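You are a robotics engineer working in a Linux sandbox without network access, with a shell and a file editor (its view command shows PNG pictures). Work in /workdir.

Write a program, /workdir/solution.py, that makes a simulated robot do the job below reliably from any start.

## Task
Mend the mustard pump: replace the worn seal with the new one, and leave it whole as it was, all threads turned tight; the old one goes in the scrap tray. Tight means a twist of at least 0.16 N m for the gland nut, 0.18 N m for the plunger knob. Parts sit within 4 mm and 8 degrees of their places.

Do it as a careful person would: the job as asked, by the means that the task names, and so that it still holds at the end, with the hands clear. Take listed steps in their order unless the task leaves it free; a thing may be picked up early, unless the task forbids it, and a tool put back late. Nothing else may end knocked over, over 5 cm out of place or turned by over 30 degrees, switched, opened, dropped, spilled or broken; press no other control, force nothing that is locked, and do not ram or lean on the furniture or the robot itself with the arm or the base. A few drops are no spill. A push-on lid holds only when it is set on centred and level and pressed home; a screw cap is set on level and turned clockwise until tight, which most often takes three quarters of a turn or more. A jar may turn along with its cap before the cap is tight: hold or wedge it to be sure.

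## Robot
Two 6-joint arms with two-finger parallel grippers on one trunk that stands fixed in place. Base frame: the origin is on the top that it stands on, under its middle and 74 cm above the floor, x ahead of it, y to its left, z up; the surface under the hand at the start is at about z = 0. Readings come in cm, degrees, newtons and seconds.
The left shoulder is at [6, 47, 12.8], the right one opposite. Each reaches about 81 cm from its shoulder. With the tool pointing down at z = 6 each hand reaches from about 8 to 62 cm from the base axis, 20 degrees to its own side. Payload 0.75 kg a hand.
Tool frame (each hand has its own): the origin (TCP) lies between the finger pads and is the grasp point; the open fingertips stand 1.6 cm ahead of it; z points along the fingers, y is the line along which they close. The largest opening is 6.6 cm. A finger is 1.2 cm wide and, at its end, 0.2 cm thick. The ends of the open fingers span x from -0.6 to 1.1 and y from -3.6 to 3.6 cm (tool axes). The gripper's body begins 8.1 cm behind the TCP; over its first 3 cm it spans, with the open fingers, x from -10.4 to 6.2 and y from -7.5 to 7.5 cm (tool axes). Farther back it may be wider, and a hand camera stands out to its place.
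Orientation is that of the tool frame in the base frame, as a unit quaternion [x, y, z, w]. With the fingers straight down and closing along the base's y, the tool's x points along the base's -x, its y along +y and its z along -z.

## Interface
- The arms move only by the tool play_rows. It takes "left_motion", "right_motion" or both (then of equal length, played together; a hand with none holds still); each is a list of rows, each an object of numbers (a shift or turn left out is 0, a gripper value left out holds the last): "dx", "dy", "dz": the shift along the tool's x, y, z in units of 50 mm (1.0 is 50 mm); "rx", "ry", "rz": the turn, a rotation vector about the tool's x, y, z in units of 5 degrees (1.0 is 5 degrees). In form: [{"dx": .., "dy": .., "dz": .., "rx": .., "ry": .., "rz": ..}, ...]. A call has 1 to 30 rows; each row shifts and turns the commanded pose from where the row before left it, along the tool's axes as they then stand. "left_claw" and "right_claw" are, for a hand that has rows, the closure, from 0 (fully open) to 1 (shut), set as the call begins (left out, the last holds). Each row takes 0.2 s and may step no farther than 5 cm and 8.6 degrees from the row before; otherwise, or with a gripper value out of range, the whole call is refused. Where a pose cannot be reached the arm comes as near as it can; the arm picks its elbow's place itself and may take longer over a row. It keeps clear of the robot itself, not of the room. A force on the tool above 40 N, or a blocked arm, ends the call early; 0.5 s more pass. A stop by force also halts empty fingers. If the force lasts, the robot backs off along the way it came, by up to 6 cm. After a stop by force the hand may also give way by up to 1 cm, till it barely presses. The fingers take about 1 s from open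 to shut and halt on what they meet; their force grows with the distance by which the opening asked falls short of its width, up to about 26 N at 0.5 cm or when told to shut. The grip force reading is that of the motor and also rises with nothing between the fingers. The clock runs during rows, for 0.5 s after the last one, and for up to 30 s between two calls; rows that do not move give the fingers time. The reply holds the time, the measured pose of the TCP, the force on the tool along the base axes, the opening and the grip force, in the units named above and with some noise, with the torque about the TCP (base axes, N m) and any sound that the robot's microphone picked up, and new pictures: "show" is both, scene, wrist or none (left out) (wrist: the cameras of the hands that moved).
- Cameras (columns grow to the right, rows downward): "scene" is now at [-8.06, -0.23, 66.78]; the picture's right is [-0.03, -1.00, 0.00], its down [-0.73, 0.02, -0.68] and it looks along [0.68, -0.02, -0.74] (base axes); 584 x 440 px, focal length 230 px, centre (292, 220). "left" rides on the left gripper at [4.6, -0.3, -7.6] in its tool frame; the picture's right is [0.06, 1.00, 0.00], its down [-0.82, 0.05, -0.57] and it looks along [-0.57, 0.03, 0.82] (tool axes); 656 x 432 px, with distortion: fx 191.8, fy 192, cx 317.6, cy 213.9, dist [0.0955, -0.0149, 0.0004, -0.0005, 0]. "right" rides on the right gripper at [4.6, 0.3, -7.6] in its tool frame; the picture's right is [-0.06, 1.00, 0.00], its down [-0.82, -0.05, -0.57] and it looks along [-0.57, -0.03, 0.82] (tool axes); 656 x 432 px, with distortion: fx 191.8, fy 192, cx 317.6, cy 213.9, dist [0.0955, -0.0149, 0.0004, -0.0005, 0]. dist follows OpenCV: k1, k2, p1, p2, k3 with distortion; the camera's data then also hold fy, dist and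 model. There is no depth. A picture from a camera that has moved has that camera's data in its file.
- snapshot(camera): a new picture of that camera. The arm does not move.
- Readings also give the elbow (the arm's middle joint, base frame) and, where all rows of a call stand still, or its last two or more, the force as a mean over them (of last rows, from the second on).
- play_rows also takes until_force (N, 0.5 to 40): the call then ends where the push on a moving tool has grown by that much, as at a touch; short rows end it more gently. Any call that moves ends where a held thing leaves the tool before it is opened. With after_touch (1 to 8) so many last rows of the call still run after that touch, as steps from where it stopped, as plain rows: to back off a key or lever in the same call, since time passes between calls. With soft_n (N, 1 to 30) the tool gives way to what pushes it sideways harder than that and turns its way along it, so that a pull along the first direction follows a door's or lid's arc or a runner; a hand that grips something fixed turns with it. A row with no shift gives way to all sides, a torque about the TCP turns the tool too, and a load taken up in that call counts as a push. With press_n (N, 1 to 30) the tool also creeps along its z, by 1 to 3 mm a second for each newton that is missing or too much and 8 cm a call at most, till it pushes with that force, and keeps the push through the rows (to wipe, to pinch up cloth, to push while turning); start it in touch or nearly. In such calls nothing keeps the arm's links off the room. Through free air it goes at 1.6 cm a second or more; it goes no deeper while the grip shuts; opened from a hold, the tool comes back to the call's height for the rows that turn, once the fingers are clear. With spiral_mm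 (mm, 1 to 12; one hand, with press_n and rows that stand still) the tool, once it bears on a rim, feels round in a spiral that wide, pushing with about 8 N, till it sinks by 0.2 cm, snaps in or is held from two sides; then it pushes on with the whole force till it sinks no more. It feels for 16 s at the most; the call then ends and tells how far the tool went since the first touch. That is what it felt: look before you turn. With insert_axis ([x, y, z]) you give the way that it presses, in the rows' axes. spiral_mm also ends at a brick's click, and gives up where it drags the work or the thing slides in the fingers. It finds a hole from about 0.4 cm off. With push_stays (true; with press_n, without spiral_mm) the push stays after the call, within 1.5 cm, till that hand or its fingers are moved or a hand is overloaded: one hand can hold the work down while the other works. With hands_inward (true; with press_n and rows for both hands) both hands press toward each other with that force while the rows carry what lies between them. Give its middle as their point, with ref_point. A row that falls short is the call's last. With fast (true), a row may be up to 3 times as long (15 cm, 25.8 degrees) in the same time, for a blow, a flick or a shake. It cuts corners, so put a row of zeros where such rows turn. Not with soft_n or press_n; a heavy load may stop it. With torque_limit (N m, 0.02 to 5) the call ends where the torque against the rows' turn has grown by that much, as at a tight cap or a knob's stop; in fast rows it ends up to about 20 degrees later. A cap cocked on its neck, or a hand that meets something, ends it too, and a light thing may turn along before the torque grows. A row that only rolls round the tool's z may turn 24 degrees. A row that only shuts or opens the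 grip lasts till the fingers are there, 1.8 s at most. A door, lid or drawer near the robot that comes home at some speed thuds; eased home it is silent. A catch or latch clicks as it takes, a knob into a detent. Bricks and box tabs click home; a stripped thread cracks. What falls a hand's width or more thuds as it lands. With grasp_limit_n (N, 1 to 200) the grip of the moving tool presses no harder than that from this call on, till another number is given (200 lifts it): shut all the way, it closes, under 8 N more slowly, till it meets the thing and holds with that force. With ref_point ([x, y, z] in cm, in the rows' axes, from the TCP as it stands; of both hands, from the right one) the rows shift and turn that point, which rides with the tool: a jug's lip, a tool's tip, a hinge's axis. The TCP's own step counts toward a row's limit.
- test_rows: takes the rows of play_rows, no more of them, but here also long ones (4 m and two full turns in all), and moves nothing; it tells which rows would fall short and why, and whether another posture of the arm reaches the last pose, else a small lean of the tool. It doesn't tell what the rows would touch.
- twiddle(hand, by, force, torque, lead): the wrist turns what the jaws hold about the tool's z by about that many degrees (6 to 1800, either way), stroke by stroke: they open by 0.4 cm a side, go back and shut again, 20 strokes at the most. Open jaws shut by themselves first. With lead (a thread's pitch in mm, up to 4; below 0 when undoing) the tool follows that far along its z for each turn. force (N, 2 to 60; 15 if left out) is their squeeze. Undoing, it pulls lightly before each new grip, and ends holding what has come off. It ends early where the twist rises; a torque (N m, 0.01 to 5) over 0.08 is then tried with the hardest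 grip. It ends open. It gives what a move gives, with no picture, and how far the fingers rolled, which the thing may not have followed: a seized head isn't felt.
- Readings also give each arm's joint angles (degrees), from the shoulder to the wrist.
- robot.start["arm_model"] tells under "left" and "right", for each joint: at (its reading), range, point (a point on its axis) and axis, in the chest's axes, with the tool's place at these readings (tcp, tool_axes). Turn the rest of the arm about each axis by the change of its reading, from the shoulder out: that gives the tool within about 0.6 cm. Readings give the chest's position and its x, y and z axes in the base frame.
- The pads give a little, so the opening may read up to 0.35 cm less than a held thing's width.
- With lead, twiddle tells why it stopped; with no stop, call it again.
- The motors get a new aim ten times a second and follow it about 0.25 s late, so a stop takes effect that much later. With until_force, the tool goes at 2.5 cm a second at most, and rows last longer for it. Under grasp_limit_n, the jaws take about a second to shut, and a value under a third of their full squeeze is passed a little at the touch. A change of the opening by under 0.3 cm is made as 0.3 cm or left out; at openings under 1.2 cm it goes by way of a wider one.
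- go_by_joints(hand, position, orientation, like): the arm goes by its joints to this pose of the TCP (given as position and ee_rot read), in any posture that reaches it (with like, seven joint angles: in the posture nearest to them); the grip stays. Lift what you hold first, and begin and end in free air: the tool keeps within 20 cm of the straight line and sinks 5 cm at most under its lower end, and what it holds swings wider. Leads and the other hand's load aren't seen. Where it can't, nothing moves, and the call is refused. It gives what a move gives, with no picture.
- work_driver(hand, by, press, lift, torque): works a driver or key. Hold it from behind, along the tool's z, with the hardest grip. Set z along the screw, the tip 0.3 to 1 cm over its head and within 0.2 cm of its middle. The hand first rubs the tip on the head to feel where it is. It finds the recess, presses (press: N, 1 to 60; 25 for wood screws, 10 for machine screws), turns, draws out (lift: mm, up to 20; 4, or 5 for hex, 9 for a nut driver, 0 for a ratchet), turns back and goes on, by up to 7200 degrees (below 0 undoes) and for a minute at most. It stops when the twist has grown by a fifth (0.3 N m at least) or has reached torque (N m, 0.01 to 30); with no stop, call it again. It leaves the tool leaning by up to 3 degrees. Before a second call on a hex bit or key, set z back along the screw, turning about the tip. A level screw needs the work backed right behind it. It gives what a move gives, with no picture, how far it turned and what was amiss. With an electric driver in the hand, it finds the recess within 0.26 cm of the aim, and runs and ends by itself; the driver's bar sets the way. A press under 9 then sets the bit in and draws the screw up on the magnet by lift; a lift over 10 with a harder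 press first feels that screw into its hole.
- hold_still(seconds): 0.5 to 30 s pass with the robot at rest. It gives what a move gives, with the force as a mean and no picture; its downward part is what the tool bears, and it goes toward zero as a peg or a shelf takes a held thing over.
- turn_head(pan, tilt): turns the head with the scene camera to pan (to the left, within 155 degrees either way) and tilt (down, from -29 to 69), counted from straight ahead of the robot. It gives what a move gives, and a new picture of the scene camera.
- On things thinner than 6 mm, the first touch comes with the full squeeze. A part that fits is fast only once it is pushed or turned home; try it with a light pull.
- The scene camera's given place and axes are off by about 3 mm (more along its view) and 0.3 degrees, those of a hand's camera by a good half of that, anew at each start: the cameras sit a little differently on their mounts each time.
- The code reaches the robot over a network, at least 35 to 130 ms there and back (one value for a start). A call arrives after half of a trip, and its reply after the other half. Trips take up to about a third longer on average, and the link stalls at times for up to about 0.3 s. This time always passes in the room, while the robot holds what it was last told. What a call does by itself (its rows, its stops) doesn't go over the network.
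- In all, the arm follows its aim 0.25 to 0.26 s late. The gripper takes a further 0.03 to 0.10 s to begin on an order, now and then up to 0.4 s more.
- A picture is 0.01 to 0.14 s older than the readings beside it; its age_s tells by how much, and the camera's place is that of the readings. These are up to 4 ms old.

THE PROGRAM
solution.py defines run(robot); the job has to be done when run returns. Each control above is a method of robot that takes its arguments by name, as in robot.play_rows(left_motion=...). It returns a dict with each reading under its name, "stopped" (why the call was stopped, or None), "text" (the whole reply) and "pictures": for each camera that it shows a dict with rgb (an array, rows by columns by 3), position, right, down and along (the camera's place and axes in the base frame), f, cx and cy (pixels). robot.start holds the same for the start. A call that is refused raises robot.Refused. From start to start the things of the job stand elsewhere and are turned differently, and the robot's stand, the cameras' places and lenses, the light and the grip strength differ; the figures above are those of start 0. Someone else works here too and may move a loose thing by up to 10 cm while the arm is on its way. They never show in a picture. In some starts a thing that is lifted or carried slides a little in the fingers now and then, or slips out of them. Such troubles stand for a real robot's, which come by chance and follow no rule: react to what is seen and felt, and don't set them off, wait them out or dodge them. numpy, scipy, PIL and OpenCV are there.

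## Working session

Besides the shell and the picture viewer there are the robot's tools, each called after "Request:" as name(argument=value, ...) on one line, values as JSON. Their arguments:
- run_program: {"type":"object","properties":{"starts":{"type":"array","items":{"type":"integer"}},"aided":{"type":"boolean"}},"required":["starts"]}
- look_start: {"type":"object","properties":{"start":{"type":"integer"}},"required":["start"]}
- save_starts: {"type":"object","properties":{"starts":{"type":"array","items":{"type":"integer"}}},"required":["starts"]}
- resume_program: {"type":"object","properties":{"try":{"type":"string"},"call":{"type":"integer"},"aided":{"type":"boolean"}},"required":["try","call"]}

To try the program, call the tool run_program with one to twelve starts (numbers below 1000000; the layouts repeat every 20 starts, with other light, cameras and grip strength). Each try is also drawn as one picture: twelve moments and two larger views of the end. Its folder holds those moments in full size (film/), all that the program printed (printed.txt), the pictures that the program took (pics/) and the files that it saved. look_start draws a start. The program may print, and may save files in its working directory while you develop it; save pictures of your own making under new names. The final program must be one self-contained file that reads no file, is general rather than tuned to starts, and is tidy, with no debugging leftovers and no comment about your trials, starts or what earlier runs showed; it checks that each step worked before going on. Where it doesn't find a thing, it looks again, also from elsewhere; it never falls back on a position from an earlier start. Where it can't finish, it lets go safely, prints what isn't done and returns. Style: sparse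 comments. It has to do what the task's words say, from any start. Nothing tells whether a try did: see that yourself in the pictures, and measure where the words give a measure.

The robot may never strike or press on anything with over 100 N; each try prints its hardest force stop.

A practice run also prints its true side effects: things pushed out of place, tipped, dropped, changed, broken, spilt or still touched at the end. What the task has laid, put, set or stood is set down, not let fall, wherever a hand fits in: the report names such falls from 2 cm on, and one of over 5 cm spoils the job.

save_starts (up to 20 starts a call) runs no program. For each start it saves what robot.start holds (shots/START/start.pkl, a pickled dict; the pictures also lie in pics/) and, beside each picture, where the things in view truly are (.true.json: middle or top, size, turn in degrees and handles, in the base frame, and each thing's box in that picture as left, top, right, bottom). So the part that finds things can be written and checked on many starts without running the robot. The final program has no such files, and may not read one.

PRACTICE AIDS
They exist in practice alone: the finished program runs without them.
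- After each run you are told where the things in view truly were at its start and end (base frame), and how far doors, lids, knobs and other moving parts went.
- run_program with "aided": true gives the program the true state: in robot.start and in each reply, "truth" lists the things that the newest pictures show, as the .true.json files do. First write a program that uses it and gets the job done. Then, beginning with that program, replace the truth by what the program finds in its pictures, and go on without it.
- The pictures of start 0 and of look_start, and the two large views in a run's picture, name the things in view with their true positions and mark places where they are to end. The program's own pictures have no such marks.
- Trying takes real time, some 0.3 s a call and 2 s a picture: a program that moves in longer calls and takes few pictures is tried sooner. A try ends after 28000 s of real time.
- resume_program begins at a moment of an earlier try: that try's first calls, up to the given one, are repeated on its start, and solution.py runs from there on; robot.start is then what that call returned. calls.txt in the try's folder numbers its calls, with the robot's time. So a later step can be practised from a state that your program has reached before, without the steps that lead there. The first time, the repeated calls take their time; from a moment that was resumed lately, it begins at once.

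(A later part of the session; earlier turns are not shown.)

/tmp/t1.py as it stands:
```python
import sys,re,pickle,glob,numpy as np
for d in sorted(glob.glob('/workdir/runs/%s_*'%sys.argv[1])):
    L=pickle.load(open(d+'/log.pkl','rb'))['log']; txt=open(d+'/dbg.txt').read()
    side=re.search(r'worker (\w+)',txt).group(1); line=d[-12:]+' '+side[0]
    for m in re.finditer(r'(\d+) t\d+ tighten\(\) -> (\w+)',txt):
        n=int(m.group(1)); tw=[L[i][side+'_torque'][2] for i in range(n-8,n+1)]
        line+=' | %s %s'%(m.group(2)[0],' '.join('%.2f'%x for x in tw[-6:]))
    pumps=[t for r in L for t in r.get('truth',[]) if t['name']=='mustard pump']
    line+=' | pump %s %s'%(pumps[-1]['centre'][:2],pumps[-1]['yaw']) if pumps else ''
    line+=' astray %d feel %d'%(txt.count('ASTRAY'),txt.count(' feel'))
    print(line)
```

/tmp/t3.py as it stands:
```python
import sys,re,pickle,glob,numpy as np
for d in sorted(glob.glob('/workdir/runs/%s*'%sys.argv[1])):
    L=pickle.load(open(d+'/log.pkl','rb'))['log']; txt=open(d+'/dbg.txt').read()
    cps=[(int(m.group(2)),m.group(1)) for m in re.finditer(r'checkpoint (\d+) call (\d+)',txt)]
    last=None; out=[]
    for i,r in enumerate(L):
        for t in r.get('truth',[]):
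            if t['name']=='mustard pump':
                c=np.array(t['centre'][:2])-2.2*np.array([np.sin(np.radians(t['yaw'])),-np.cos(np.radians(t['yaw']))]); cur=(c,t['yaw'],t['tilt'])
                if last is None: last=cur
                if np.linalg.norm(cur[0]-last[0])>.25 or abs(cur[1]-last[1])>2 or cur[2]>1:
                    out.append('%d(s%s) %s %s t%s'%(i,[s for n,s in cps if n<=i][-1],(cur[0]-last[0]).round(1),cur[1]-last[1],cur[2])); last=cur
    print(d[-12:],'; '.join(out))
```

Request:
run_program(starts=[160,161,162,164,167,168,170,171,172,174,175,179], aided=true)

```text
start 160: the program ran to its end; ended at 1094 s after 560 calls; force stops 0; side effects: none; picture: runs/042_start160/film.png
truly, at the start (base frame, cm): new seal middle [36.1, -32.2, 0.5], turned -52.0 degrees; return spring middle [29.5, -3.0, 17.3], turned -90.0 degrees; gland nut middle [29.5, -3.0, 13.4], turned -90.0 degrees; plunger knob middle [29.5, -3.0, 20.4], turned -90.0 degrees; scrap tray top [26.5, 25.0, 0.4], turned -90.0 degrees; mustard pump middle [27.3, -3.0, 10.4], turned -90.0 degrees; peg board middle [26.5, -27.0, 0.8], turned -90.0 degrees; scrap tray middle [26.5, 25.0, 1.3], turned -90.0 degrees; leaflet middle [60.4, -23.6, 13.3], turned -98.0 degrees
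truly, at the end (base frame, cm): return spring middle [30.0, -3.5, 17.3], turned -32.0 degrees; gland nut middle [29.9, -3.4, 13.4], turned -79.0 degrees; plunger knob middle [29.9, -3.4, 20.4], turned -126.0 degrees; worn seal middle [26.8, 25.0, 0.9], turned 35.0 degrees; scrap tray top [26.5, 25.0, 0.4], turned -90.0 degrees; peg board middle [26.5, -27.0, 0.8], turned -90.0 degrees; scrap tray middle [26.5, 25.0, 1.3], turned -90.0 degrees
DROP worn seal [26.21 24.79  3.73]
Trouble: the worn seal slipped from the fingers
DROP plunger knob [28.39 -3.47 23.98]
Trouble: the plunger knob slipped from the fingers
DONE
calls 561 time 1094.3

start 161: the program ran to its end; ended at 1100 s after 574 calls; force stops 0; side effects: none; picture: runs/042_start161/film.png
truly, at the start (base frame, cm): new seal middle [12.9, -19.4, 0.5], turned 132.0 degrees; return spring middle [29.5, -3.0, 17.3], turned -90.0 degrees; gland nut middle [29.5, -3.0, 13.4], turned -90.0 degrees; plunger knob middle [29.5, -3.0, 20.4], turned -90.0 degrees; scrap tray top [26.5, 25.0, 0.4], turned -90.0 degrees; mustard pump middle [27.3, -3.0, 10.4], turned -90.0 degrees; peg board middle [26.5, -27.0, 0.8], turned -90.0 degrees; scrap tray middle [26.5, 25.0, 1.3], turned -90.0 degrees; leaflet middle [63.5, -26.1, 13.3], turned -98.0 degrees
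truly, at the end (base frame, cm): return spring middle [29.7, -3.3, 17.3], turned -24.0 degrees; gland nut middle [29.7, -3.3, 13.4], turned 107.0 degrees; plunger knob middle [29.7, -3.3, 20.4], turned -84.0 degrees; worn seal middle [29.5, 20.6, 0.9], turned 19.0 degrees; scrap tray top [26.5, 25.0, 0.4], turned -90.0 degrees; peg board middle [26.5, -27.0, 0.8], turned -90.0 degrees; scrap tray middle [26.5, 25.0, 1.3], turned -90.0 degrees
DROP spring [29.14 -3.54 24.23]
Trouble: the spring slipped from the fingers
Trouble: the spring is back on the pump
DROP gland nut [28.99 -4.07 24.33]
Trouble: the gland nut slipped from the fingers
Trouble: the gland nut is back on the pump
DONE
calls 575 time 1099.5

start 162: the program ran to its end; ended at 1154 s after 572 calls; force stops 0; side effects: none; picture: runs/042_start162/film.png
truly, at the start (base frame, cm): new seal middle [34.2, -11.4, 0.5], turned 93.0 degrees; return spring middle [29.5, 2.0, 17.3], turned -90.0 degrees; gland nut middle [29.5, 2.0, 13.4], turned -90.0 degrees; plunger knob middle [29.5, 2.0, 20.4], turned -90.0 degrees; scrap tray top [26.5, 30.0, 0.4], turned -90.0 degrees; mustard pump middle [27.3, 2.0, 10.4], turned -90.0 degrees; peg board middle [26.5, -22.0, 0.8], turned -90.0 degrees; scrap tray middle [26.5, 30.0, 1.3], turned -90.0 degrees
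truly, at the end (base frame, cm): return spring middle [29.3, 2.2, 17.3], turned -34.0 degrees; gland nut middle [29.3, 2.0, 13.4], turned 132.0 degrees; plunger knob middle [29.3, 2.0, 20.4], turned 20.0 degrees; worn seal middle [27.1, 30.1, 0.9], turned -28.0 degrees; scrap tray top [26.5, 30.0, 0.4], turned -90.0 degrees; scrap tray middle [26.5, 30.0, 1.3], turned -90.0 degrees; peg board middle [26.5, -22.0, 0.8], turned -90.0 degrees
DROP gland nut [29.5   2.92 24.75]
Trouble: the gland nut slipped from the fingers
Trouble: the gland nut is back on the pump
DROP plunger knob [29.36  2.57 24.05]
Trouble: the plunger knob slipped from the fingers
Trouble: the plunger knob is back on the pump
DONE
calls 573 time 1154.2

start 164: the program ran to its end; ended at 1012 s after 560 calls; force stops 0; side effects: none; picture: runs/042_start164/film.png
truly, at the start (base frame, cm): new seal middle [17.8, -15.2, 0.5], turned -150.0 degrees; return spring middle [29.5, 2.0, 17.3], turned -90.0 degrees; gland nut middle [29.5, 2.0, 13.4], turned -90.0 degrees; plunger knob middle [29.5, 2.0, 20.4], turned -90.0 degrees; scrap tray top [26.5, 30.0, 0.4], turned -90.0 degrees; leaflet middle [46.3, -34.8, 13.3], turned -78.0 degrees; mustard pump middle [27.3, 2.0, 10.4], turned -90.0 degrees; scrap tray middle [26.5, 30.0, 1.3], turned -90.0 degrees; peg board middle [26.5, -22.0, 0.8], turned -90.0 degrees
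truly, at the end (base frame, cm): return spring middle [29.2, 2.0, 17.3], turned -12.0 degrees; gland nut middle [29.2, 2.0, 13.4], turned -116.0 degrees; plunger knob middle [29.2, 2.0, 20.4], turned -114.0 degrees; worn seal middle [26.2, 30.0, 0.9], turned -28.0 degrees; scrap tray top [26.5, 30.0, 0.4], turned -90.0 degrees; leaflet middle [46.3, -34.8, 13.3], turned -78.0 degrees; scrap tray middle [26.5, 30.0, 1.3], turned -90.0 degrees; peg board middle [26.5, -22.0, 0.8], turned -90.0 degrees
DROP plunger knob [21.33 16.06  2.7 ]
DROP gland nut [29.    1.78 18.27]
Trouble: the gland nut has slid in the fingers
DROP bush [12.25 15.09  3.42]
Trouble: the bush slipped from the fingers
DONE
calls 561 time 1011.8

start 167: the program ran to its end; ended at 919 s after 477 calls; force stops 0; side effects: none; picture: runs/042_start167/film.png
truly, at the start (base frame, cm): new seal middle [22.8, -29.5, 0.5], turned 41.0 degrees; return spring middle [29.5, 2.0, 17.3], turned -90.0 degrees; gland nut middle [29.5, 2.0, 13.4], turned -90.0 degrees; plunger knob middle [29.5, 2.0, 20.4], turned -90.0 degrees; scrap tray top [26.5, 30.0, 0.4], turned -90.0 degrees; mustard pump middle [27.3, 2.0, 10.4], turned -90.0 degrees; scrap tray middle [26.5, 30.0, 1.3], turned -90.0 degrees; peg board middle [26.5, -22.0, 0.8], turned -90.0 degrees; leaflet middle [62.4, -27.9, 13.3], turned -88.0 degrees
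truly, at the end (base frame, cm): return spring middle [29.5, 2.0, 17.3], turned -25.0 degrees; gland nut middle [29.4, 2.1, 13.4], turned -48.0 degrees; plunger knob middle [29.4, 2.1, 20.4], turned -86.0 degrees; worn seal middle [27.0, 30.0, 0.9], turned -26.0 degrees; scrap tray top [26.6, 29.9, 0.4], turned -90.0 degrees; scrap tray middle [26.6, 29.9, 1.3], turned -90.0 degrees; peg board middle [26.5, -22.0, 0.8], turned -90.0 degrees
DROP bush [46.58 16.87  2.92]
DONE
calls 478 time 918.7

start 168: the program ran to its end; ended at 1341 s after 693 calls; force stops 0; side effects: none; picture: runs/042_start168/film.png
truly, at the start (base frame, cm): new seal middle [30.5, -16.2, 0.5], turned -64.0 degrees; return spring middle [29.5, -3.0, 17.3], turned -90.0 degrees; gland nut middle [29.5, -3.0, 13.4], turned -90.0 degrees; plunger knob middle [29.5, -3.0, 20.4], turned -90.0 degrees; scrap tray top [26.5, 25.0, 0.4], turned -90.0 degrees; mustard pump middle [27.3, -3.0, 10.4], turned -90.0 degrees; peg board middle [26.5, -27.0, 0.8], turned -90.0 degrees; scrap tray middle [26.5, 25.0, 1.3], turned -90.0 degrees; leaflet middle [60.5, -35.5, 13.3], turned -78.0 degrees
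truly, at the end (base frame, cm): return spring middle [29.4, -3.4, 17.3], turned -29.0 degrees; gland nut middle [29.3, -3.3, 13.4], turned -118.0 degrees; plunger knob middle [29.3, -3.3, 20.4], turned 31.0 degrees; worn seal middle [27.2, 25.0, 0.9], turned 28.0 degrees; scrap tray top [26.6, 24.9, 0.4], turned -90.0 degrees; peg board middle [26.5, -27.0, 0.8], turned -90.0 degrees; scrap tray middle [26.6, 24.9, 1.3], turned -90.0 degrees; leaflet middle [60.5, -35.5, 13.3], turned -78.0 degrees
DROP new seal [ 28.82 -11.21  20.01]
Trouble: the new seal slipped from the fingers
DROP gland nut [29.56 -3.45 24.81]
Trouble: the gland nut slipped from the fingers
Trouble: the gland nut is back on the pump
DROP plunger knob [28.94 -3.29 23.67]
Trouble: the plunger knob slipped from the fingers
DONE
calls 694 time 1340.9

start 170: the program ran to its end; ended at 1253 s after 595 calls; force stops 0; side effects: none; picture: runs/042_start170/film.png
truly, at the start (base frame, cm): new seal middle [12.6, -23.9, 0.9], turned 111.0 degrees; return spring middle [29.5, -3.0, 17.3], turned -90.0 degrees; gland nut middle [29.5, -3.0, 13.4], turned -90.0 degrees; plunger knob middle [29.5, -3.0, 20.4], turned -90.0 degrees; scrap tray top [26.5, 25.0, 0.4], turned -90.0 degrees; mustard pump middle [27.3, -3.0, 10.4], turned -90.0 degrees; peg board middle [17.1, -23.2, 0.8], turned -79.0 degrees; scrap tray middle [26.5, 25.0, 1.3], turned -90.0 degrees; leaflet middle [46.8, -42.7, 13.3], turned -106.0 degrees
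truly, at the end (base frame, cm): return spring middle [29.6, -3.3, 17.3], turned -16.0 degrees; gland nut middle [29.7, -3.2, 13.4], turned -81.0 degrees; plunger knob middle [29.7, -3.2, 20.4], turned -123.0 degrees; worn seal middle [26.3, 24.8, 0.9], turned 32.0 degrees; scrap tray top [26.5, 25.0, 0.4], turned -90.0 degrees; leaflet middle [46.8, -42.7, 13.3], turned -106.0 degrees; scrap tray middle [26.5, 25.0, 1.3], turned -90.0 degrees; peg board middle [17.1, -23.2, 0.8], turned -79.0 degrees
DROP spring [ 29.92 -17.48  25.  ]
Trouble: the spring slipped from the fingers
DROP bush [  7.68 -16.06   3.29]
Trouble: the bush slipped from the fingers
Trouble: the bush is not to be found within reach
DONE
calls 596 time 1252.9

start 171: the program ran to its end; ended at 1189 s after 589 calls; force stops 0; side effects: none; picture: runs/042_start171/film.png
truly, at the start (base frame, cm): new seal middle [5.2, -16.3, 0.5], turned 119.0 degrees; return spring middle [29.5, -3.0, 17.3], turned -90.0 degrees; gland nut middle [29.5, -3.0, 13.4], turned -90.0 degrees; plunger knob middle [29.5, -3.0, 20.4], turned -90.0 degrees; scrap tray top [26.5, 25.0, 0.4], turned -90.0 degrees; mustard pump middle [27.3, -3.0, 10.4], turned -90.0 degrees; scrap tray middle [26.5, 25.0, 1.3], turned -90.0 degrees; peg board middle [26.5, -27.0, 0.8], turned -90.0 degrees
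truly, at the end (base frame, cm): return spring middle [29.6, -3.2, 17.3], turned -127.0 degrees; gland nut middle [29.5, -3.0, 13.4], turned 74.0 degrees; plunger knob middle [29.5, -3.0, 20.4], turned -134.0 degrees; worn seal middle [26.3, 24.4, 0.9], turned -78.0 degrees; scrap tray top [26.5, 25.0, 0.4], turned -90.0 degrees; peg board middle [26.5, -27.0, 0.8], turned -90.0 degrees; scrap tray middle [26.5, 25.0, 1.3], turned -90.0 degrees; leaflet middle [59.7, -32.2, 13.3], turned -73.0 degrees
DROP plunger knob [ 19.51 -16.38   2.4 ]
DROP gland nut [ 15.21 -24.     4.52]
Trouble: the gland nut slipped from the fingers
DROP bush [ 20.51 -13.1   16.57]
Trouble: the bush slipped from the fingers
Trouble: the bush is not where it was set down
DONE
calls 590 time 1189.1

start 172: the program ran to its end; ended at 1333 s after 706 calls; force stops 0; side effects: none; picture: runs/042_start172/film.png
truly, at the start (base frame, cm): new seal middle [32.4, -18.9, 0.5], turned 53.0 degrees; return spring middle [24.5, -3.0, 17.3], turned -90.0 degrees; gland nut middle [24.5, -3.0, 13.4], turned -90.0 degrees; plunger knob middle [24.5, -3.0, 20.4], turned -90.0 degrees; scrap tray top [21.5, 25.0, 0.4], turned -90.0 degrees; mustard pump middle [22.3, -3.0, 10.4], turned -90.0 degrees; peg board middle [21.5, -27.0, 0.8], turned -90.0 degrees; scrap tray middle [21.5, 25.0, 1.3], turned -90.0 degrees; leaflet middle [56.1, -32.7, 13.3], turned -78.0 degrees
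truly, at the end (base frame, cm): 
DROP worn seal [18.94 18.99  8.13]
Trouble: the worn seal slipped from the fingers
DROP gland nut [  5.86 -16.86  10.46]
Trouble: the gland nut slipped from the fingers
Trouble: could not take up the gland nut
DROP spring [ 21.63 -12.04  16.97]
Trouble: the spring slipped from the fingers
DONE
calls 707 time 1333.3

start 174: the program ran to its end; ended at 1020 s after 527 calls; force stops 0; side effects: none; picture: runs/042_start174/film.png
truly, at the start (base frame, cm): new seal middle [26.4, -28.0, 0.5], turned -176.0 degrees; return spring middle [29.5, 7.0, 17.3], turned -90.0 degrees; gland nut middle [29.5, 7.0, 13.4], turned -90.0 degrees; plunger knob middle [29.5, 7.0, 20.4], turned -90.0 degrees; scrap tray top [26.5, 35.0, 0.4], turned -90.0 degrees; mustard pump middle [27.3, 7.0, 10.4], turned -90.0 degrees; scrap tray middle [26.5, 35.0, 1.3], turned -90.0 degrees; peg board middle [26.5, -17.0, 0.8], turned -90.0 degrees
truly, at the end (base frame, cm): return spring middle [29.2, 6.8, 17.3], turned -14.0 degrees; gland nut middle [29.4, 6.9, 13.4], turned -105.0 degrees; plunger knob middle [29.4, 6.9, 20.4], turned -36.0 degrees; worn seal middle [26.7, 35.0, 0.9], turned -24.0 degrees; scrap tray top [26.5, 35.0, 0.4], turned -90.0 degrees; scrap tray middle [26.5, 35.0, 1.3], turned -90.0 degrees; peg board middle [26.5, -17.0, 0.8], turned -90.0 degrees
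DROP gland nut [40.06 15.59 25.54]
Trouble: the gland nut slipped from the fingers
DROP plunger knob [29.78  7.7  23.83]
Trouble: the plunger knob slipped from the fingers
DONE
calls 528 time 1020.0

start 175: the program ran to its end; ended at 961 s after 518 calls; force stops 0; side effects: none; picture: runs/042_start175/film.png
truly, at the start (base frame, cm): new seal middle [15.1, -3.0, 0.5], turned -73.0 degrees; return spring middle [29.5, 7.0, 17.3], turned -90.0 degrees; gland nut middle [29.5, 7.0, 13.4], turned -90.0 degrees; plunger knob middle [29.5, 7.0, 20.4], turned -90.0 degrees; scrap tray top [26.5, 35.0, 0.4], turned -90.0 degrees; scrap tray middle [26.5, 35.0, 1.3], turned -90.0 degrees; mustard pump middle [27.3, 7.0, 10.4], turned -90.0 degrees; peg board middle [26.5, -17.0, 0.8], turned -90.0 degrees
truly, at the end (base frame, cm): return spring middle [29.5, 7.0, 17.3], turned -81.0 degrees; gland nut middle [29.5, 7.0, 13.4], turned -128.0 degrees; plunger knob middle [29.5, 7.0, 20.4], turned -129.0 degrees; worn seal middle [27.4, 34.3, 0.9], turned -30.0 degrees; scrap tray top [26.5, 35.0, 0.4], turned -90.0 degrees; scrap tray middle [26.5, 35.0, 1.3], turned -90.0 degrees; peg board middle [26.5, -17.0, 0.8], turned -90.0 degrees
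DROP spring [29.71  7.74 23.44]
Trouble: the spring slipped from the fingers
Trouble: the spring is back on the pump
DROP gland nut [29.71  7.52 22.62]
Trouble: the gland nut slipped from the fingers
Trouble: the gland nut is back on the pump
DONE
calls 519 time 961.1

start 179: the program ran to its end; ended at 1059 s after 555 calls; force stops 0; side effects: none; picture: runs/042_start179/film.png
truly, at the start (base frame, cm): new seal middle [6.6, -26.3, 0.5], turned 27.0 degrees; return spring middle [24.5, 2.0, 17.3], turned -90.0 degrees; gland nut middle [24.5, 2.0, 13.4], turned -90.0 degrees; plunger knob middle [24.5, 2.0, 20.4], turned -90.0 degrees; scrap tray top [21.5, 30.0, 0.4], turned -90.0 degrees; mustard pump middle [22.3, 2.0, 10.4], turned -90.0 degrees; peg board middle [21.5, -22.0, 0.8], turned -90.0 degrees; scrap tray middle [21.5, 30.0, 1.3], turned -90.0 degrees; leaflet middle [60.6, -22.3, 13.3], turned -92.0 degrees
truly, at the end (base frame, cm): return spring middle [24.3, 2.2, 17.3], turned -97.0 degrees; gland nut middle [24.3, 2.2, 13.4], turned -78.0 degrees; plunger knob middle [24.3, 2.2, 20.4], turned -83.0 degrees; worn seal middle [21.4, 29.9, 0.9], turned -16.0 degrees; scrap tray top [21.6, 30.0, 0.4], turned -90.0 degrees; scrap tray middle [21.6, 30.0, 1.3], turned -90.0 degrees; peg board middle [21.5, -22.0, 0.8], turned -90.0 degrees
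DROP gland nut [24.37  2.84 24.5 ]
Trouble: the gland nut slipped from the fingers
Trouble: the gland nut is back on the pump
DONE
calls 556 time 1058.7
```

View /workdir/runs/042_start172/film.png

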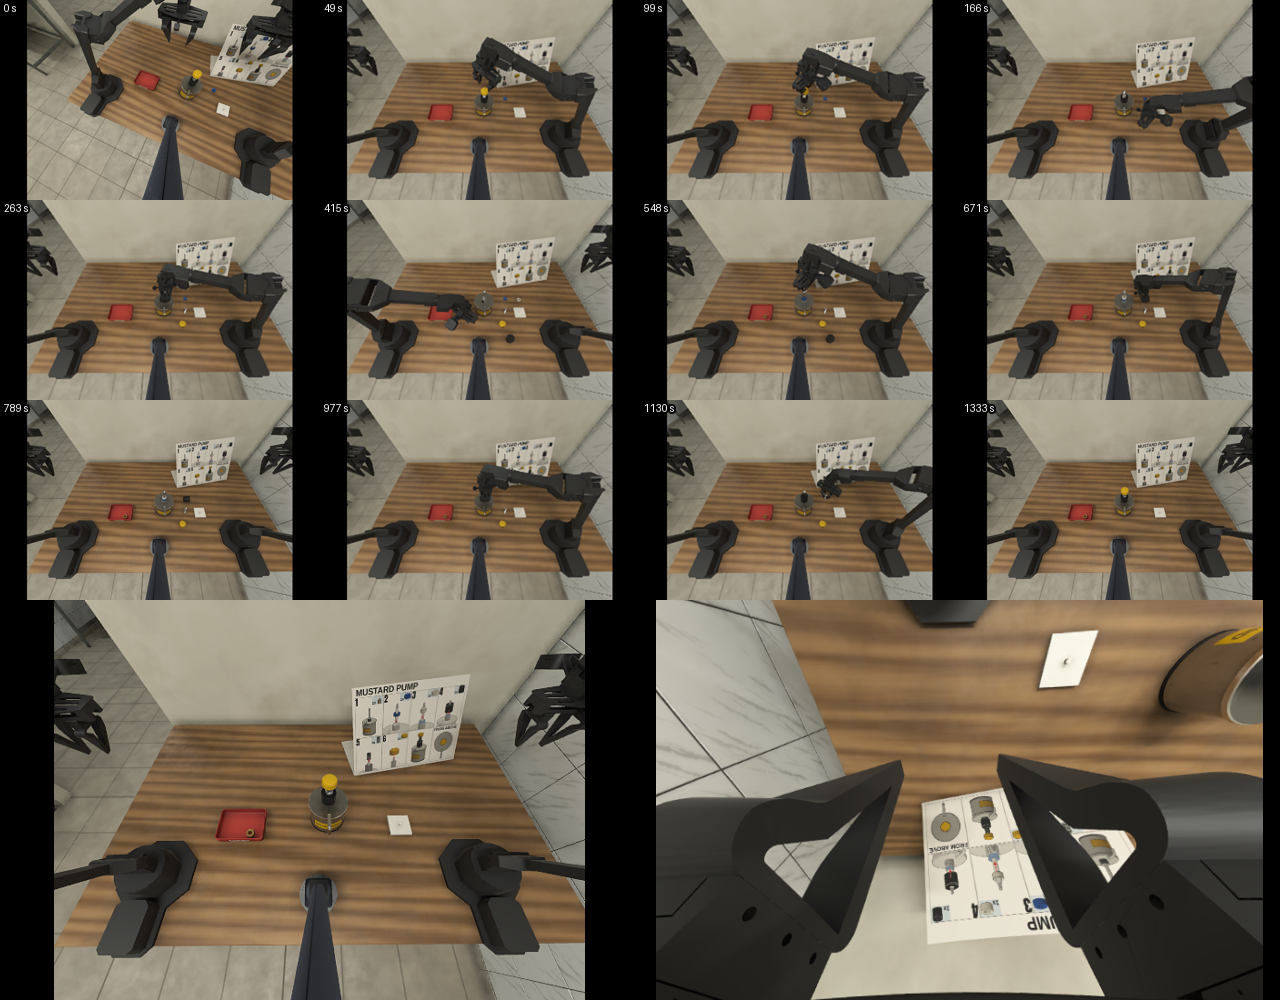

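```bash
cd /workdir; python3 /tmp/t3.py 042; python3 /tmp/t1.py 042; awk '/==== +putting the worn/{f=1} /==== +fitting the new/{f=0} f' runs/042_start161/dbg.txt | cut -c1-230
```

```text
042_start160 363(s8) [ 0.1 -0.2] -3.0 t0; 531(s10) [ 0.3 -0.2] -3.0 t0
042_start161 482(s10) [ 0.2 -0.1] -3.0 t0
042_start162 
042_start164 535(s10) [-0.4  0.1] -3.0 t0
042_start167 
042_start168 384(s8) [-0.1 -0.1] 4.0 t0; 681(s10) [-0.2 -0.2] 1.0 t0
042_start170 445(s8) [ 0.2 -0.2] -2.0 t0
042_start171 
042_start172 
042_start174 
042_start175 
042_start179 340(s8) [-0.3  0.1] 19.0 t0; 341(s8) [-0.   0.3] 2.0 t1; 544(s10) [ 0.1 -0.2] -1.0 t0
042_start160 r | T -0.24 0.20 0.26 0.32 0.35 0.01 | T -0.01 -0.01 0.33 0.34 0.37 -0.02 | pump [27.7, -3.2] -96.0 astray 2 feel 2
042_start161 r | T -0.03 -0.19 0.23 0.32 0.35 0.04 | T 0.30 0.31 0.32 0.34 0.30 0.01 | pump [27.5, -3.1] -94.0 astray 0 feel 1
042_start162 l | T -0.31 0.09 0.18 0.35 0.36 0.00 | T 0.31 0.33 0.32 0.35 0.36 0.01 | pump [27.1, 2.1] -92.0 astray 5 feel 3
042_start164 l | T 0.25 0.30 0.29 0.33 0.36 0.04 | T 0.24 0.30 0.27 0.30 0.32 0.00 | pump [26.9, 2.2] -93.0 astray 4 feel 2
042_start167 l | T 0.20 0.25 0.27 0.31 0.36 0.01 | T 0.26 0.27 0.31 0.36 0.34 0.00 | pump [27.2, 2.1] -91.0 astray 2 feel 2
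042_start168 r | T -0.01 0.05 0.04 0.35 0.36 -0.01 | T 0.36 0.32 0.33 0.35 0.38 0.05 | pump [27.0, -3.5] -85.0 astray 4 feel 0
042_start170 r | T 0.00 -0.04 0.05 0.34 0.35 0.01 | T 0.27 0.31 0.30 0.31 0.32 0.02 | pump [27.5, -3.1] -93.0 astray 1 feel 3
042_start171 r | T 0.01 0.18 0.19 0.35 0.35 0.07 | T 0.26 0.26 0.35 0.30 0.40 0.04 | pump [27.3, -3.0] -91.0 astray 0 feel 1
042_start172 r | T 0.33 0.31 0.32 0.32 0.66 0.02 | T 0.28 0.30 0.28 0.33 0.36 0.04 | pump [22.4, -3.0] -88.0 astray 0 feel 0
042_start174 l | T 0.30 0.30 0.30 0.32 0.38 0.02 | T 0.33 0.27 0.32 0.30 0.37 0.01 | pump [27.1, 7.0] -91.0 astray 1 feel 1
042_start175 l | T -0.04 0.03 -0.04 0.39 0.36 -0.01 | T 0.29 0.30 0.31 0.34 0.33 0.00 | pump [27.2, 7.0] -90.0 astray 0 feel 1
042_start179 l | T -0.25 0.21 0.27 0.34 0.33 0.01 | T 0.29 0.33 0.31 0.37 0.35 -0.01 | pump [22.2, 1.4] -70.0 astray 3 feel 1
====  putting the worn seal in the tray
> scrap (worn seal)
 > take_off (worn seal)
  215 t408 see_pump(view215) -> Fit([29.2  -3.61 -0.03] tilt [-0.    0.05] lv [10.4] share [0.94]) [lv 12.70] T[29.5, -3.0, 13.2]/0/-90.0
  217 t410 see_pump(view217) -> Fit([29.2  -3.61  0.06] tilt [-0.13 -0.11] lv [10.4] share [0.81]) [lv 12.70] T[29.5, -3.0, 13.2]/0/-90.0
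  221 t415 close_on([29.17 -3.63 13.2 ], [0. 0. 1.], 10) ->  [held [-0.03 -0.    1.75] 0] T[29.5, -3.0, 13.2]/0/-89.0 p [29.11 -3.61 14.95] r 1 w 2.63 Fz 1.3 Tz -0.02
  223 t419 see_load(view223) -> 1.00 [held [-0.13  0.    1.78] 0] T[29.4, -3.0, 23.5]/0/-89.0
 > set_down (right, [20])
  223 t419 stance([20]) -> [79.91 44.24 60.91  3.   72.76 20.54] [held [-0.13  0.    1.78] 0] T[29.4, -3.0, 23.5]/0/-89.0
  225 t425 see_load(view225) -> 1.00 [held [-0.1  -0.    1.73] 0] T[14.8, 6.9, 4.3]/1/-90.0
  227 touch to [14.95  6.42  1.94] err [0.04 0.08 0.38] Fz 9.3
  229 t430 open(4.23) ->  p [15.04  6.49  2.35] r 20 w 4.25 Fz -0.4 Tz -0.04
   231 t432 spot_part(view231, [15.09  6.59  0.61], 14) -> () [at [15.09  6.59  0.61] [0. 0. 1.]] T[15.3, 7.0, 0.5]/0/-90.0
  231 t432 examine(view231) -> True [at [15.13  6.6   0.62] [0. 0. 1.]] T[15.3, 7.0, 0.5]/0/-90.0
 > find (left, worn seal)
   232 t434 open(4.23) ->  p [26.12 47.22 33.06] r -1 w 4.22 Fz 1.0 Tz 0.02
    235 t447 spot_part(view235, [15.13  6.6   0.62], 14) -> () [at [15.13  6.6   0.62] [0. 0. 1.]] T[15.3, 7.0, 0.5]/0/-90.0
   235 t447 examine(view235) -> True [at [15.47  6.98  0.51] [0. 0. 1.]] T[15.3, 7.0, 0.5]/0/-90.0
  235 t447 hover() -> [ 76.43  21.3  102.37   0.05  57.33 -33.76] [at [15.47  6.98  0.51] [0. 0. 1.]] T[15.3, 7.0, 0.5]/0/-90.0
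 > fetch (left, worn seal)
  > pick (left, worn seal)
   > find (left, worn seal)
      238 t450 spot_part(view238, [15.47  6.98  0.51], 14) -> () [at [15.47  6.98  0.51] [0. 0. 1.]] T[15.3, 7.0, 0.5]/0/-90.0
     238 t450 examine(view238) -> True [at [15.44  6.99  0.47] [0. 0. 1.]] T[15.3, 7.0, 0.5]/0/-90.0
    238 t450 hover() -> [ 76.48  21.33 102.43   0.05  57.24 -33.71] [at [15.44  6.99  0.47] [0. 0. 1.]] T[15.3, 7.0, 0.5]/0/-90.0
   242 touch to [15.34  6.7   1.88] err [ 0.05  0.05 -0.03] Fz 3.7
   243 t458 close_on([15.44  6.99  0.47], [0. 0. 1.], 10) ->  [held [0.19 0.   1.19] 0] T[15.3, 7.0, 0.5]/0/-90.0 p [15.35  6.81  1.66] r -34 w 2.41 Fz 4.9 Tz -0.01
 > set_down (left, ((0, [26.1  24.84  0.4 ])))
  244 t459 stance(((0, [26.1  24.84  0.4 ]))) -> [ 47.05   3.77 128.58   0.05  48.65  44.86] [held [0.19 0.   1.19] 0] T[15.3, 7.0, 4.6]/0/-90.0
  246 t465 see_load(view246) -> 1.00 [held [0.11 0.02 1.42] 0] T[25.9, 24.9, 5.4]/1/18.0
  248 touch to [26.2  24.82  2.03] err [-0.02 -0.1   0.02] Fz 8.5
  250 t470 open(4.23) ->  p [26.11 24.74  2.06] r 45 w 4.22 Fz -4.4 Tz 0.06
   252 t472 spot_part(view252, [25.98 24.77  0.63], 14) -> () [at [25.98 24.77  0.63] [0. 0. 1.]] T[25.8, 24.9, 0.9]/0/18.0
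  252 t472 examine(view252) -> True [at [25.9  24.76  0.87] [0. 0. 1.]] T[25.8, 24.9, 0.9]/0/18.0
== checkpoint 6 call 253
```

```bash
cd /workdir && awk '/^DROP gland/{f=1} /==== +fitting the spring/{f=0} f' runs/042_start172/dbg.txt | grep -v "spot_part\|touch to\| open(\| > " | cut -c1-210 | head -90
```

```text
DROP gland nut at [  5.86 -16.86  10.46] w 0.0
 !! put_on: the gland nut slipped from the fingers
!! install: the gland nut slipped from the fingers
> recover ()
> install (gland nut)
     319 t610 examine(view319) -> True [at [ 12.07 -25.07   1.97] [-0. -0. -1.]] T[4.4, -17.6, 1.9]/0/-47.0
     321 t619 examine(view321) -> True [at [ 12.33 -25.16   1.99] [-0. -0. -1.]] T[4.4, -17.6, 1.9]/0/-47.0
    321 t619 hover() -> [102.59   5.24 138.49 -36.64  64.21 -31.42] [at [ 12.33 -25.16   1.99] [-0. -0. -1.]] T[4.4, -17.6, 1.9]/0/-47.0
   326 t626 close_on([ 12.33 -25.16   1.99], [-0. -0. -1.], 20) ->  [held [0.32 0.   0.62] -142] T[4.4, -17.6, 1.9]/0/-47.0 p [ 11.75 -24.89   2.28] r -32 w 4.22 Fz 3.9 Tz -0.23
   327 t628 stance([20]) -> [  24.73   13.06  135.88   86.37   45.87 -135.07] [held [0.32 0.   0.62] -142] T[4.4, -17.6, 1.9]/0/-47.0
   330 t640 see_load(view330) -> 0.97 [held [0.41 0.03 0.55] -142] T[4.4, -17.6, 1.9]/0/-47.0
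     340 t667 examine(view340) -> True [at [ 31.76 -18.98   2.22] [-0.01  1.    0.  ]] T[4.4, -17.6, 1.9]/0/-47.0
    340 t667 hover() -> [ 54.36  27.37  94.51 -15.1   80.09 153.09] [at [ 31.76 -18.98   2.22] [-0.01  1.    0.  ]] T[4.4, -17.6, 1.9]/0/-47.0
   344 t673 close_on([ 31.76 -18.98   2.22], [-0.01  1.    0.  ], 20) ->  [held [0.21 0.   0.42] 65] T[4.4, -17.6, 1.9]/0/-47.0 p [ 31.75 -19.     2.69] r 153 w 4.16 Fz 2.4 Tz -0.09
   345 t674 stance([20]) -> [ 54.52  27.45  95.19 -14.89  79.41 153.73] [held [0.21 0.   0.42] 65] T[4.4, -17.6, 1.9]/0/-47.0
   347 t676 see_load(view347) -> 1.00 [held [ 0.26 -0.01  0.24] 65] T[4.4, -17.6, 1.9]/0/-47.0
   353 t683 examine(view353) -> True [at [ 31.4  -19.09   2.22] [-0.  1.  0.]] T[4.4, -17.6, 1.9]/0/-47.0
     355 t686 examine(view355) -> True [at [ 31.4  -19.09   2.22] [-0.  1.  0.]] T[4.4, -17.6, 1.9]/0/-47.0
    355 t686 hover() -> [ 54.63  26.92  95.29 -14.94  79.87 153.56] [at [ 31.4  -19.09   2.22] [-0.  1.  0.]] T[4.4, -17.6, 1.9]/0/-47.0
   359 t691 close_on([ 31.4  -19.09   2.22], [-0.  1.  0.], 20) ->  [held [ 0.39 -0.    0.52] 65] T[4.4, -17.6, 1.9]/0/-47.0 p [ 31.56 -19.23   2.86] r 154 w 4.19 Fz 5.7 Tz -0.08
   360 t692 stance([20]) -> [ 54.44  27.15  95.33 -14.95  79.61 153.64] [held [ 0.39 -0.    0.52] 65] T[4.4, -17.6, 1.9]/0/-47.0
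   362 t694 see_load(view362) -> 1.00 [held [0.4 0.  0.4] 65] T[4.4, -17.6, 1.9]/0/-47.0
   368 t702 examine(view368) -> True [at [ 31.71 -19.04   2.3 ] [-0.02  1.    0.  ]] T[4.4, -17.6, 1.9]/0/-47.0
     370 t704 examine(view370) -> True [at [ 31.69 -19.08   2.29] [-0.02  1.   -0.  ]] T[4.4, -17.6, 1.9]/0/-47.0
    370 t704 hover() -> [ 54.45  27.05  94.92 -15.27  79.91 152.73] [at [ 31.69 -19.08   2.29] [-0.02  1.   -0.  ]] T[4.4, -17.6, 1.9]/0/-47.0
   374 t710 close_on([ 31.69 -19.08   2.29], [-0.02  1.   -0.  ], 20) ->  [held [0.35 0.   0.48] 65] T[4.4, -17.6, 1.9]/0/-47.0 p [ 31.68 -19.19   2.87] r 153 w 4.19 Fz 3.1 Tz -0.08
   375 t711 stance([20]) -> [ 54.46  27.24  95.31 -14.95  79.55 153.67] [held [0.35 0.   0.48] 65] T[4.4, -17.6, 1.9]/0/-47.0
   377 t713 see_load(view377) -> 1.00 [held [0.38 0.03 0.4 ] 65] T[4.4, -17.6, 1.9]/0/-47.0
   383 t720 examine(view383) -> True [at [ 31.52 -18.95   2.28] [-0.02  1.   -0.  ]] T[4.4, -17.6, 1.9]/0/-47.0
     385 t723 examine(view385) -> True [at [ 31.49 -18.97   2.27] [-0.02  1.    0.  ]] T[4.4, -17.6, 1.9]/0/-47.0
    385 t723 hover() -> [ 54.77  26.99  95.06 -15.24  79.85 152.83] [at [ 31.49 -18.97   2.27] [-0.02  1.    0.  ]] T[4.4, -17.6, 1.9]/0/-47.0
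   389 t729 close_on([ 31.49 -18.97   2.27], [-0.02  1.    0.  ], 20) ->  [held [ 0.36 -0.    0.52] 65] T[4.4, -17.6, 1.9]/0/-47.0 p [ 31.68 -19.07   2.9 ] r 153 w 4.19 Fz 3.6 Tz 0.03
   390 t730 stance([20]) -> [ 54.46  27.2   95.27 -14.94  79.62 153.65] [held [ 0.36 -0.    0.52] 65] T[4.4, -17.6, 1.9]/0/-47.0
   392 t732 see_load(view392) -> 0.99 [held [0.36 0.02 0.45] 64] T[4.4, -17.6, 1.9]/0/-47.0
   398 t739 examine(view398) -> True [at [ 31.82 -19.07   2.27] [-0.03  1.    0.  ]] T[4.4, -17.6, 1.9]/0/-47.0
     400 t742 examine(view400) -> True [at [ 31.82 -19.05   2.28] [-0.02  1.    0.  ]] T[4.4, -17.6, 1.9]/0/-47.0
    400 t742 hover() -> [ 54.41  27.14  94.78 -15.47  79.84 152.27] [at [ 31.82 -19.05   2.28] [-0.02  1.    0.  ]] T[4.4, -17.6, 1.9]/0/-47.0
   404 t748 close_on([ 31.82 -19.05   2.28], [-0.02  1.    0.  ], 20) ->  [held [ 0.28 -0.    0.42] 65] T[4.4, -17.6, 1.9]/0/-47.0 p [ 31.86 -19.12   2.77] r 152 w 4.19 Fz 1.3 Tz -0.07
   405 t749 stance([20]) -> [ 54.49  27.37  95.27 -14.94  79.46 153.71] [held [ 0.28 -0.    0.42] 65] T[4.4, -17.6, 1.9]/0/-47.0
   407 t751 see_load(view407) -> 0.99 [held [0.28 0.03 0.29] 65] T[4.4, -17.6, 1.9]/0/-47.0
   413 t758 examine(view413) -> True [at [ 31.42 -19.09   2.29] [-0.01  1.    0.  ]] T[4.4, -17.6, 1.9]/0/-47.0
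     415 t761 examine(view415) -> True [at [ 31.41 -19.07   2.3 ] [-0.01  1.   -0.  ]] T[4.4, -17.6, 1.9]/0/-47.0
    415 t761 hover() -> [ 54.65  26.87  95.2  -14.97  79.98 153.44] [at [ 31.41 -19.07   2.3 ] [-0.01  1.   -0.  ]] T[4.4, -17.6, 1.9]/0/-47.0
   419 t766 close_on([ 31.41 -19.07   2.3 ], [-0.01  1.   -0.  ], 20) ->  [held [ 0.29 -0.    0.39] 65] T[4.4, -17.6, 1.9]/0/-47.0 p [ 31.47 -19.17   2.78] r 153 w 4.19 Fz 3.1 Tz -0.1
   420 t768 stance([20]) -> [ 54.45  27.31  95.4  -14.9   79.29 153.68] [held [ 0.29 -0.    0.39] 65] T[4.4, -17.6, 1.9]/0/-47.0
   422 t769 see_load(view422) -> 1.00 [held [0.31 0.04 0.3 ] 65] T[4.4, -17.6, 1.9]/0/-47.0
   428 t776 examine(view428) -> True [at [ 31.22 -19.17   2.25] [-0.01  1.    0.  ]] T[4.4, -17.6, 1.9]/0/-47.0
 !! fetch: could not take up the gland nut
!! install: could not take up the gland nut
> recover ()
> install (gland nut)
     436 t799 examine(view436) -> True [at [ 31.25 -19.15   2.23] [-0.01  1.    0.  ]] T[4.4, -17.6, 1.9]/0/-47.0
    436 t799 hover() -> [ 54.81  26.64  95.75 -15.03  79.64 153.43] [at [ 31.25 -19.15   2.23] [-0.01  1.    0.  ]] T[4.4, -17.6, 1.9]/0/-47.0
   440 t805 close_on([ 31.25 -19.15   2.23], [-0.01  1.    0.  ], 20) ->  [held [0.27 0.   0.61] 65] T[4.4, -17.6, 1.9]/0/-47.0 p [ 31.17 -19.14   2.9 ] r 153 w 4.19 Fz 6.7 Tz -0.06
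   441 t806 stance([20]) -> [ 45.01  18.14 110.52 -18.89  71.52 147.77] [held [0.27 0.   0.61] 65] T[4.4, -17.6, 1.9]/0/-47.0
   443 t809 see_load(view443) -> 0.98 [held [ 0.3  -0.01  0.48] 65] T[4.4, -17.6, 1.9]/0/-47.0
   449 t816 examine(view449) -> True [at [ 33.   -28.1    2.23] [-0.01  1.    0.  ]] T[4.4, -17.6, 1.9]/0/-47.0
     451 t821 examine(view451) -> True [at [ 32.94 -28.     2.04] [-0.01  1.    0.  ]] T[4.4, -17.6, 1.9]/0/-47.0
    452 t825 hover() -> [ 52.21  33.39  97.85 -29.7   94.33 155.56] [at [ 32.94 -28.     2.04] [-0.01  1.    0.  ]] T[4.4, -17.6, 1.9]/0/-47.0
   456 t830 close_on([ 32.94 -28.     2.04], [-0.01  1.    0.  ], 20) ->  [held [ 0.41 -0.    0.75] 38] T[4.4, -17.6, 1.9]/0/-47.0 p [ 32.98 -27.66   2.82] r 156 w 4.19 Fz 0.8 Tz -0.16
   457 t831 stance([20]) -> [ 11.89   6.99 136.21  57.65  45.43  60.07] [held [ 0.41 -0.    0.75] 38] T[4.4, -17.6, 1.9]/0/-47.0
   460 t842 see_load(view460) -> 1.00 [held [0.15 0.   0.6 ] 38] T[4.4, -17.6, 1.9]/0/-47.0
   466 t850 examine(view466) -> True [at [ 32.97 -27.73   1.95] [0. 0. 1.]] T[4.4, -17.6, 1.9]/0/-47.0
     468 t856 examine(view468) -> True [at [ 32.95 -27.88   1.93] [0. 0. 1.]] T[4.4, -17.6, 1.9]/0/-47.0
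    468 t856 hover() -> [ 34.36   7.85 122.16  -0.63  50.85  92.21] [at [ 32.95 -27.88   1.93] [0. 0. 1.]] T[4.4, -17.6, 1.9]/0/-47.0
   472 t862 close_on([ 32.95 -27.88   1.93], [0. 0. 1.], 20) ->  [held [0.15 0.   0.54] 0] T[4.4, -17.6, 1.9]/0/-47.0 p [ 32.95 -28.06   2.47] r 93 w 4.22 Fz 5.5 Tz 0.04
  476 t876 see_load(view476) -> 1.00 [held [ 0.13 -0.01  0.43] 0] T[4.4, -17.6, 1.9]/0/-47.0
  476 t876 see_pump(view476) -> Fit([24.57 -2.96 -0.04] tilt [ 0.   -0.01] lv [10.4] share [0.88]) [held [ 0.13 -0.01  0.43] 0] T[4.4, -17.6, 1.9]/0/-47.0
   492 t894 see_pump(view492) -> Fit([24.65 -2.91  0.01] tilt [-0.1  -0.02] lv [10.4  12.68] share [0.83 0.73]) [lv 12.69] T[4.4, -17.6, 1.9]/0/-47.0
   494 t897 close_on([24.62 -2.91 14.59], [0. 0. 1.], 17) ->  [held [0.09 0.   0.57] 0] T[4.4, -17.6, 1.9]/0/-47.0 p [24.54 -2.96 15.17] r -161 w 4.22 Fz 3.4 Tz 0.0
  496 t907 stroke(1, 17) -> reply [held [0.09 0.   0.57] 0] T[4.4, -17.6, 1.9]/0/-47.0 p [24.66 -3.08 14.94] r 158 w 4.19 Fz 6.4 Tz 0.06
   499 t912 see_pump(view499) -> Fit([24.76 -3.01  0.04] tilt [-0.13 -0.01] lv [10.4  12.48] share [0.84 0.72]) [lv 12.52] T[4.4, -17.6, 1.9]/0/-47.0
   502 t916 close_on([24.72 -3.01 14.42], [0. 0. 1.], 17) ->  [held [0.03 0.   0.69] -0] T[4.4, -17.6, 1.9]/0/-47.0 p [24.68 -3.   15.12] r -160 w 4.32 Fz 5.4 Tz -0.01
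  504 t928 stroke(1, 17) -> reply [held [0.03 0.   0.69] -0] T[4.4, -17.6, 1.9]/0/-47.0 p [24.7  -2.99 14.91] r 160 w 4.32 Fz 1.0 Tz 0.05
   507 t933 see_pump(view507) -> Fit([24.73 -3.02  0.04] tilt [-0.08  0.04] lv [10.4  12.31] share [0.85 0.72]) [lv 12.35] T[4.4, -17.6, 1.9]/0/-47.0
   508 t935 close_on([24.71 -3.01 14.25], [0. 0. 1.], 17) ->  [held [0.06 0.   0.52] -0] T[4.4, -17.6, 1.9]/0/-47.0 p [24.66 -3.05 14.78] r -160 w 4.22 Fz 3.2 Tz -0.03
  510 t944 stroke(1, 17) -> reply [held [0.06 0.   0.52] -0] T[4.4, -17.6, 1.9]/0/-47.0 p [24.69 -3.07 14.59] r 160 w 4.19 Fz 1.8 Tz 0.07
   513 t949 see_pump(view513) -> Fit([24.74 -3.01  0.04] tilt [-0.15 -0.04] lv [10.4  12.12] share [0.81 0.74]) [lv 12.15] T[4.4, -17.6, 1.9]/0/-47.0
   515 t952 close_on([24.7  -3.02 14.05], [0. 0. 1.], 17) ->  [held [0.08 0.   0.27] 0] T[4.4, -17.6, 1.9]/0/-47.0 p [24.64 -3.07 14.32] r -159 w 4.29 Fz -0.5 Tz 0.02
  517 t960 stroke(1, 17) -> reply [held [0.08 0.   0.27] 0] T[4.4, -17.6, 1.9]/0/-47.0 p [24.7  -3.07 14.14] r 160 w 4.29 Fz 5.6 Tz 0.06
   520 t965 see_pump(view520) -> Fit([24.76 -2.98  0.05] tilt [-0.2  -0.08] lv [10.4  11.95] share [0.84 0.7 ]) [lv 12.00] T[4.4, -17.6, 1.9]/0/-47.0
   522 t968 close_on([24.71 -3.   13.9 ], [0. 0. 1.], 17) ->  [held [0.01 0.   0.29] -1] T[4.4, -17.6, 1.9]/0/-47.0 p [24.71 -3.01 14.19] r -159 w 4.32 Fz 6.6 Tz -0.01
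  524 t977 stroke(1, 17) -> reply [held [0.01 0.   0.29] -1] T[4.4, -17.6, 1.9]/0/-47.0 p [24.69 -3.   13.98] r 160 w 4.29 Fz 5.4 Tz 0.07
   527 t982 see_pump(view527) -> Fit([24.76 -3.    0.03] tilt [-0.2  -0.04] lv [10.4  11.77] share [0.85 0.7 ]) [lv 11.80] T[4.4, -17.6, 1.9]/0/-47.0
   529 t986 close_on([24.71 -3.01 13.7 ], [0. 0. 1.], 17) ->  [held [-0.11  0.    0.31] -0] T[4.4, -17.6, 1.9]/0/-47.0 p [24.78 -2.92 14.01] r -160 w 4.19 Fz 0.3 Tz 0.05
  531 t995 stroke(1, 17) -> reply [held [-0.11  0.    0.31] -0] T[4.4, -17.6, 1.9]/0/-47.0 p [24.68 -2.87 13.83] r 160 w 4.19 Fz 6.3 Tz 0.06
   534 t1000 see_pump(view534) -> Fit([24.74 -2.96  0.06] tilt [-0.16 -0.11] lv [10.4  11.56] share [0.82 0.75]) [lv 11.63] T[4.4, -17.6, 1.9]/0/-47.0
   536 t1004 close_on([24.7  -2.99 13.53], [0. 0. 1.], 17) ->  [held [-0.01  0.    0.51] -0] T[4.4, -17.6, 1.9]/0/-47.0 p [24.69 -2.97 14.04] r -159 w 4.32 Fz 5.4 Tz -0.02
   ! 538 play_rows stopped in row 23 (right hand): the torque grew by the amount asked; the commanded pose is now the measured one stopped in row 23 (right hand): the torque grew by the amount asked; the comman
  538 t1013 stroke(1, 17) -> reply [held [-0.01  0.    0.51] -0] T[4.4, -17.6, 1.9]/0/-47.0 p [24.69 -3.01 13.88] r 76 w 4.32 Fz -3.5 Tz -0.24
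```

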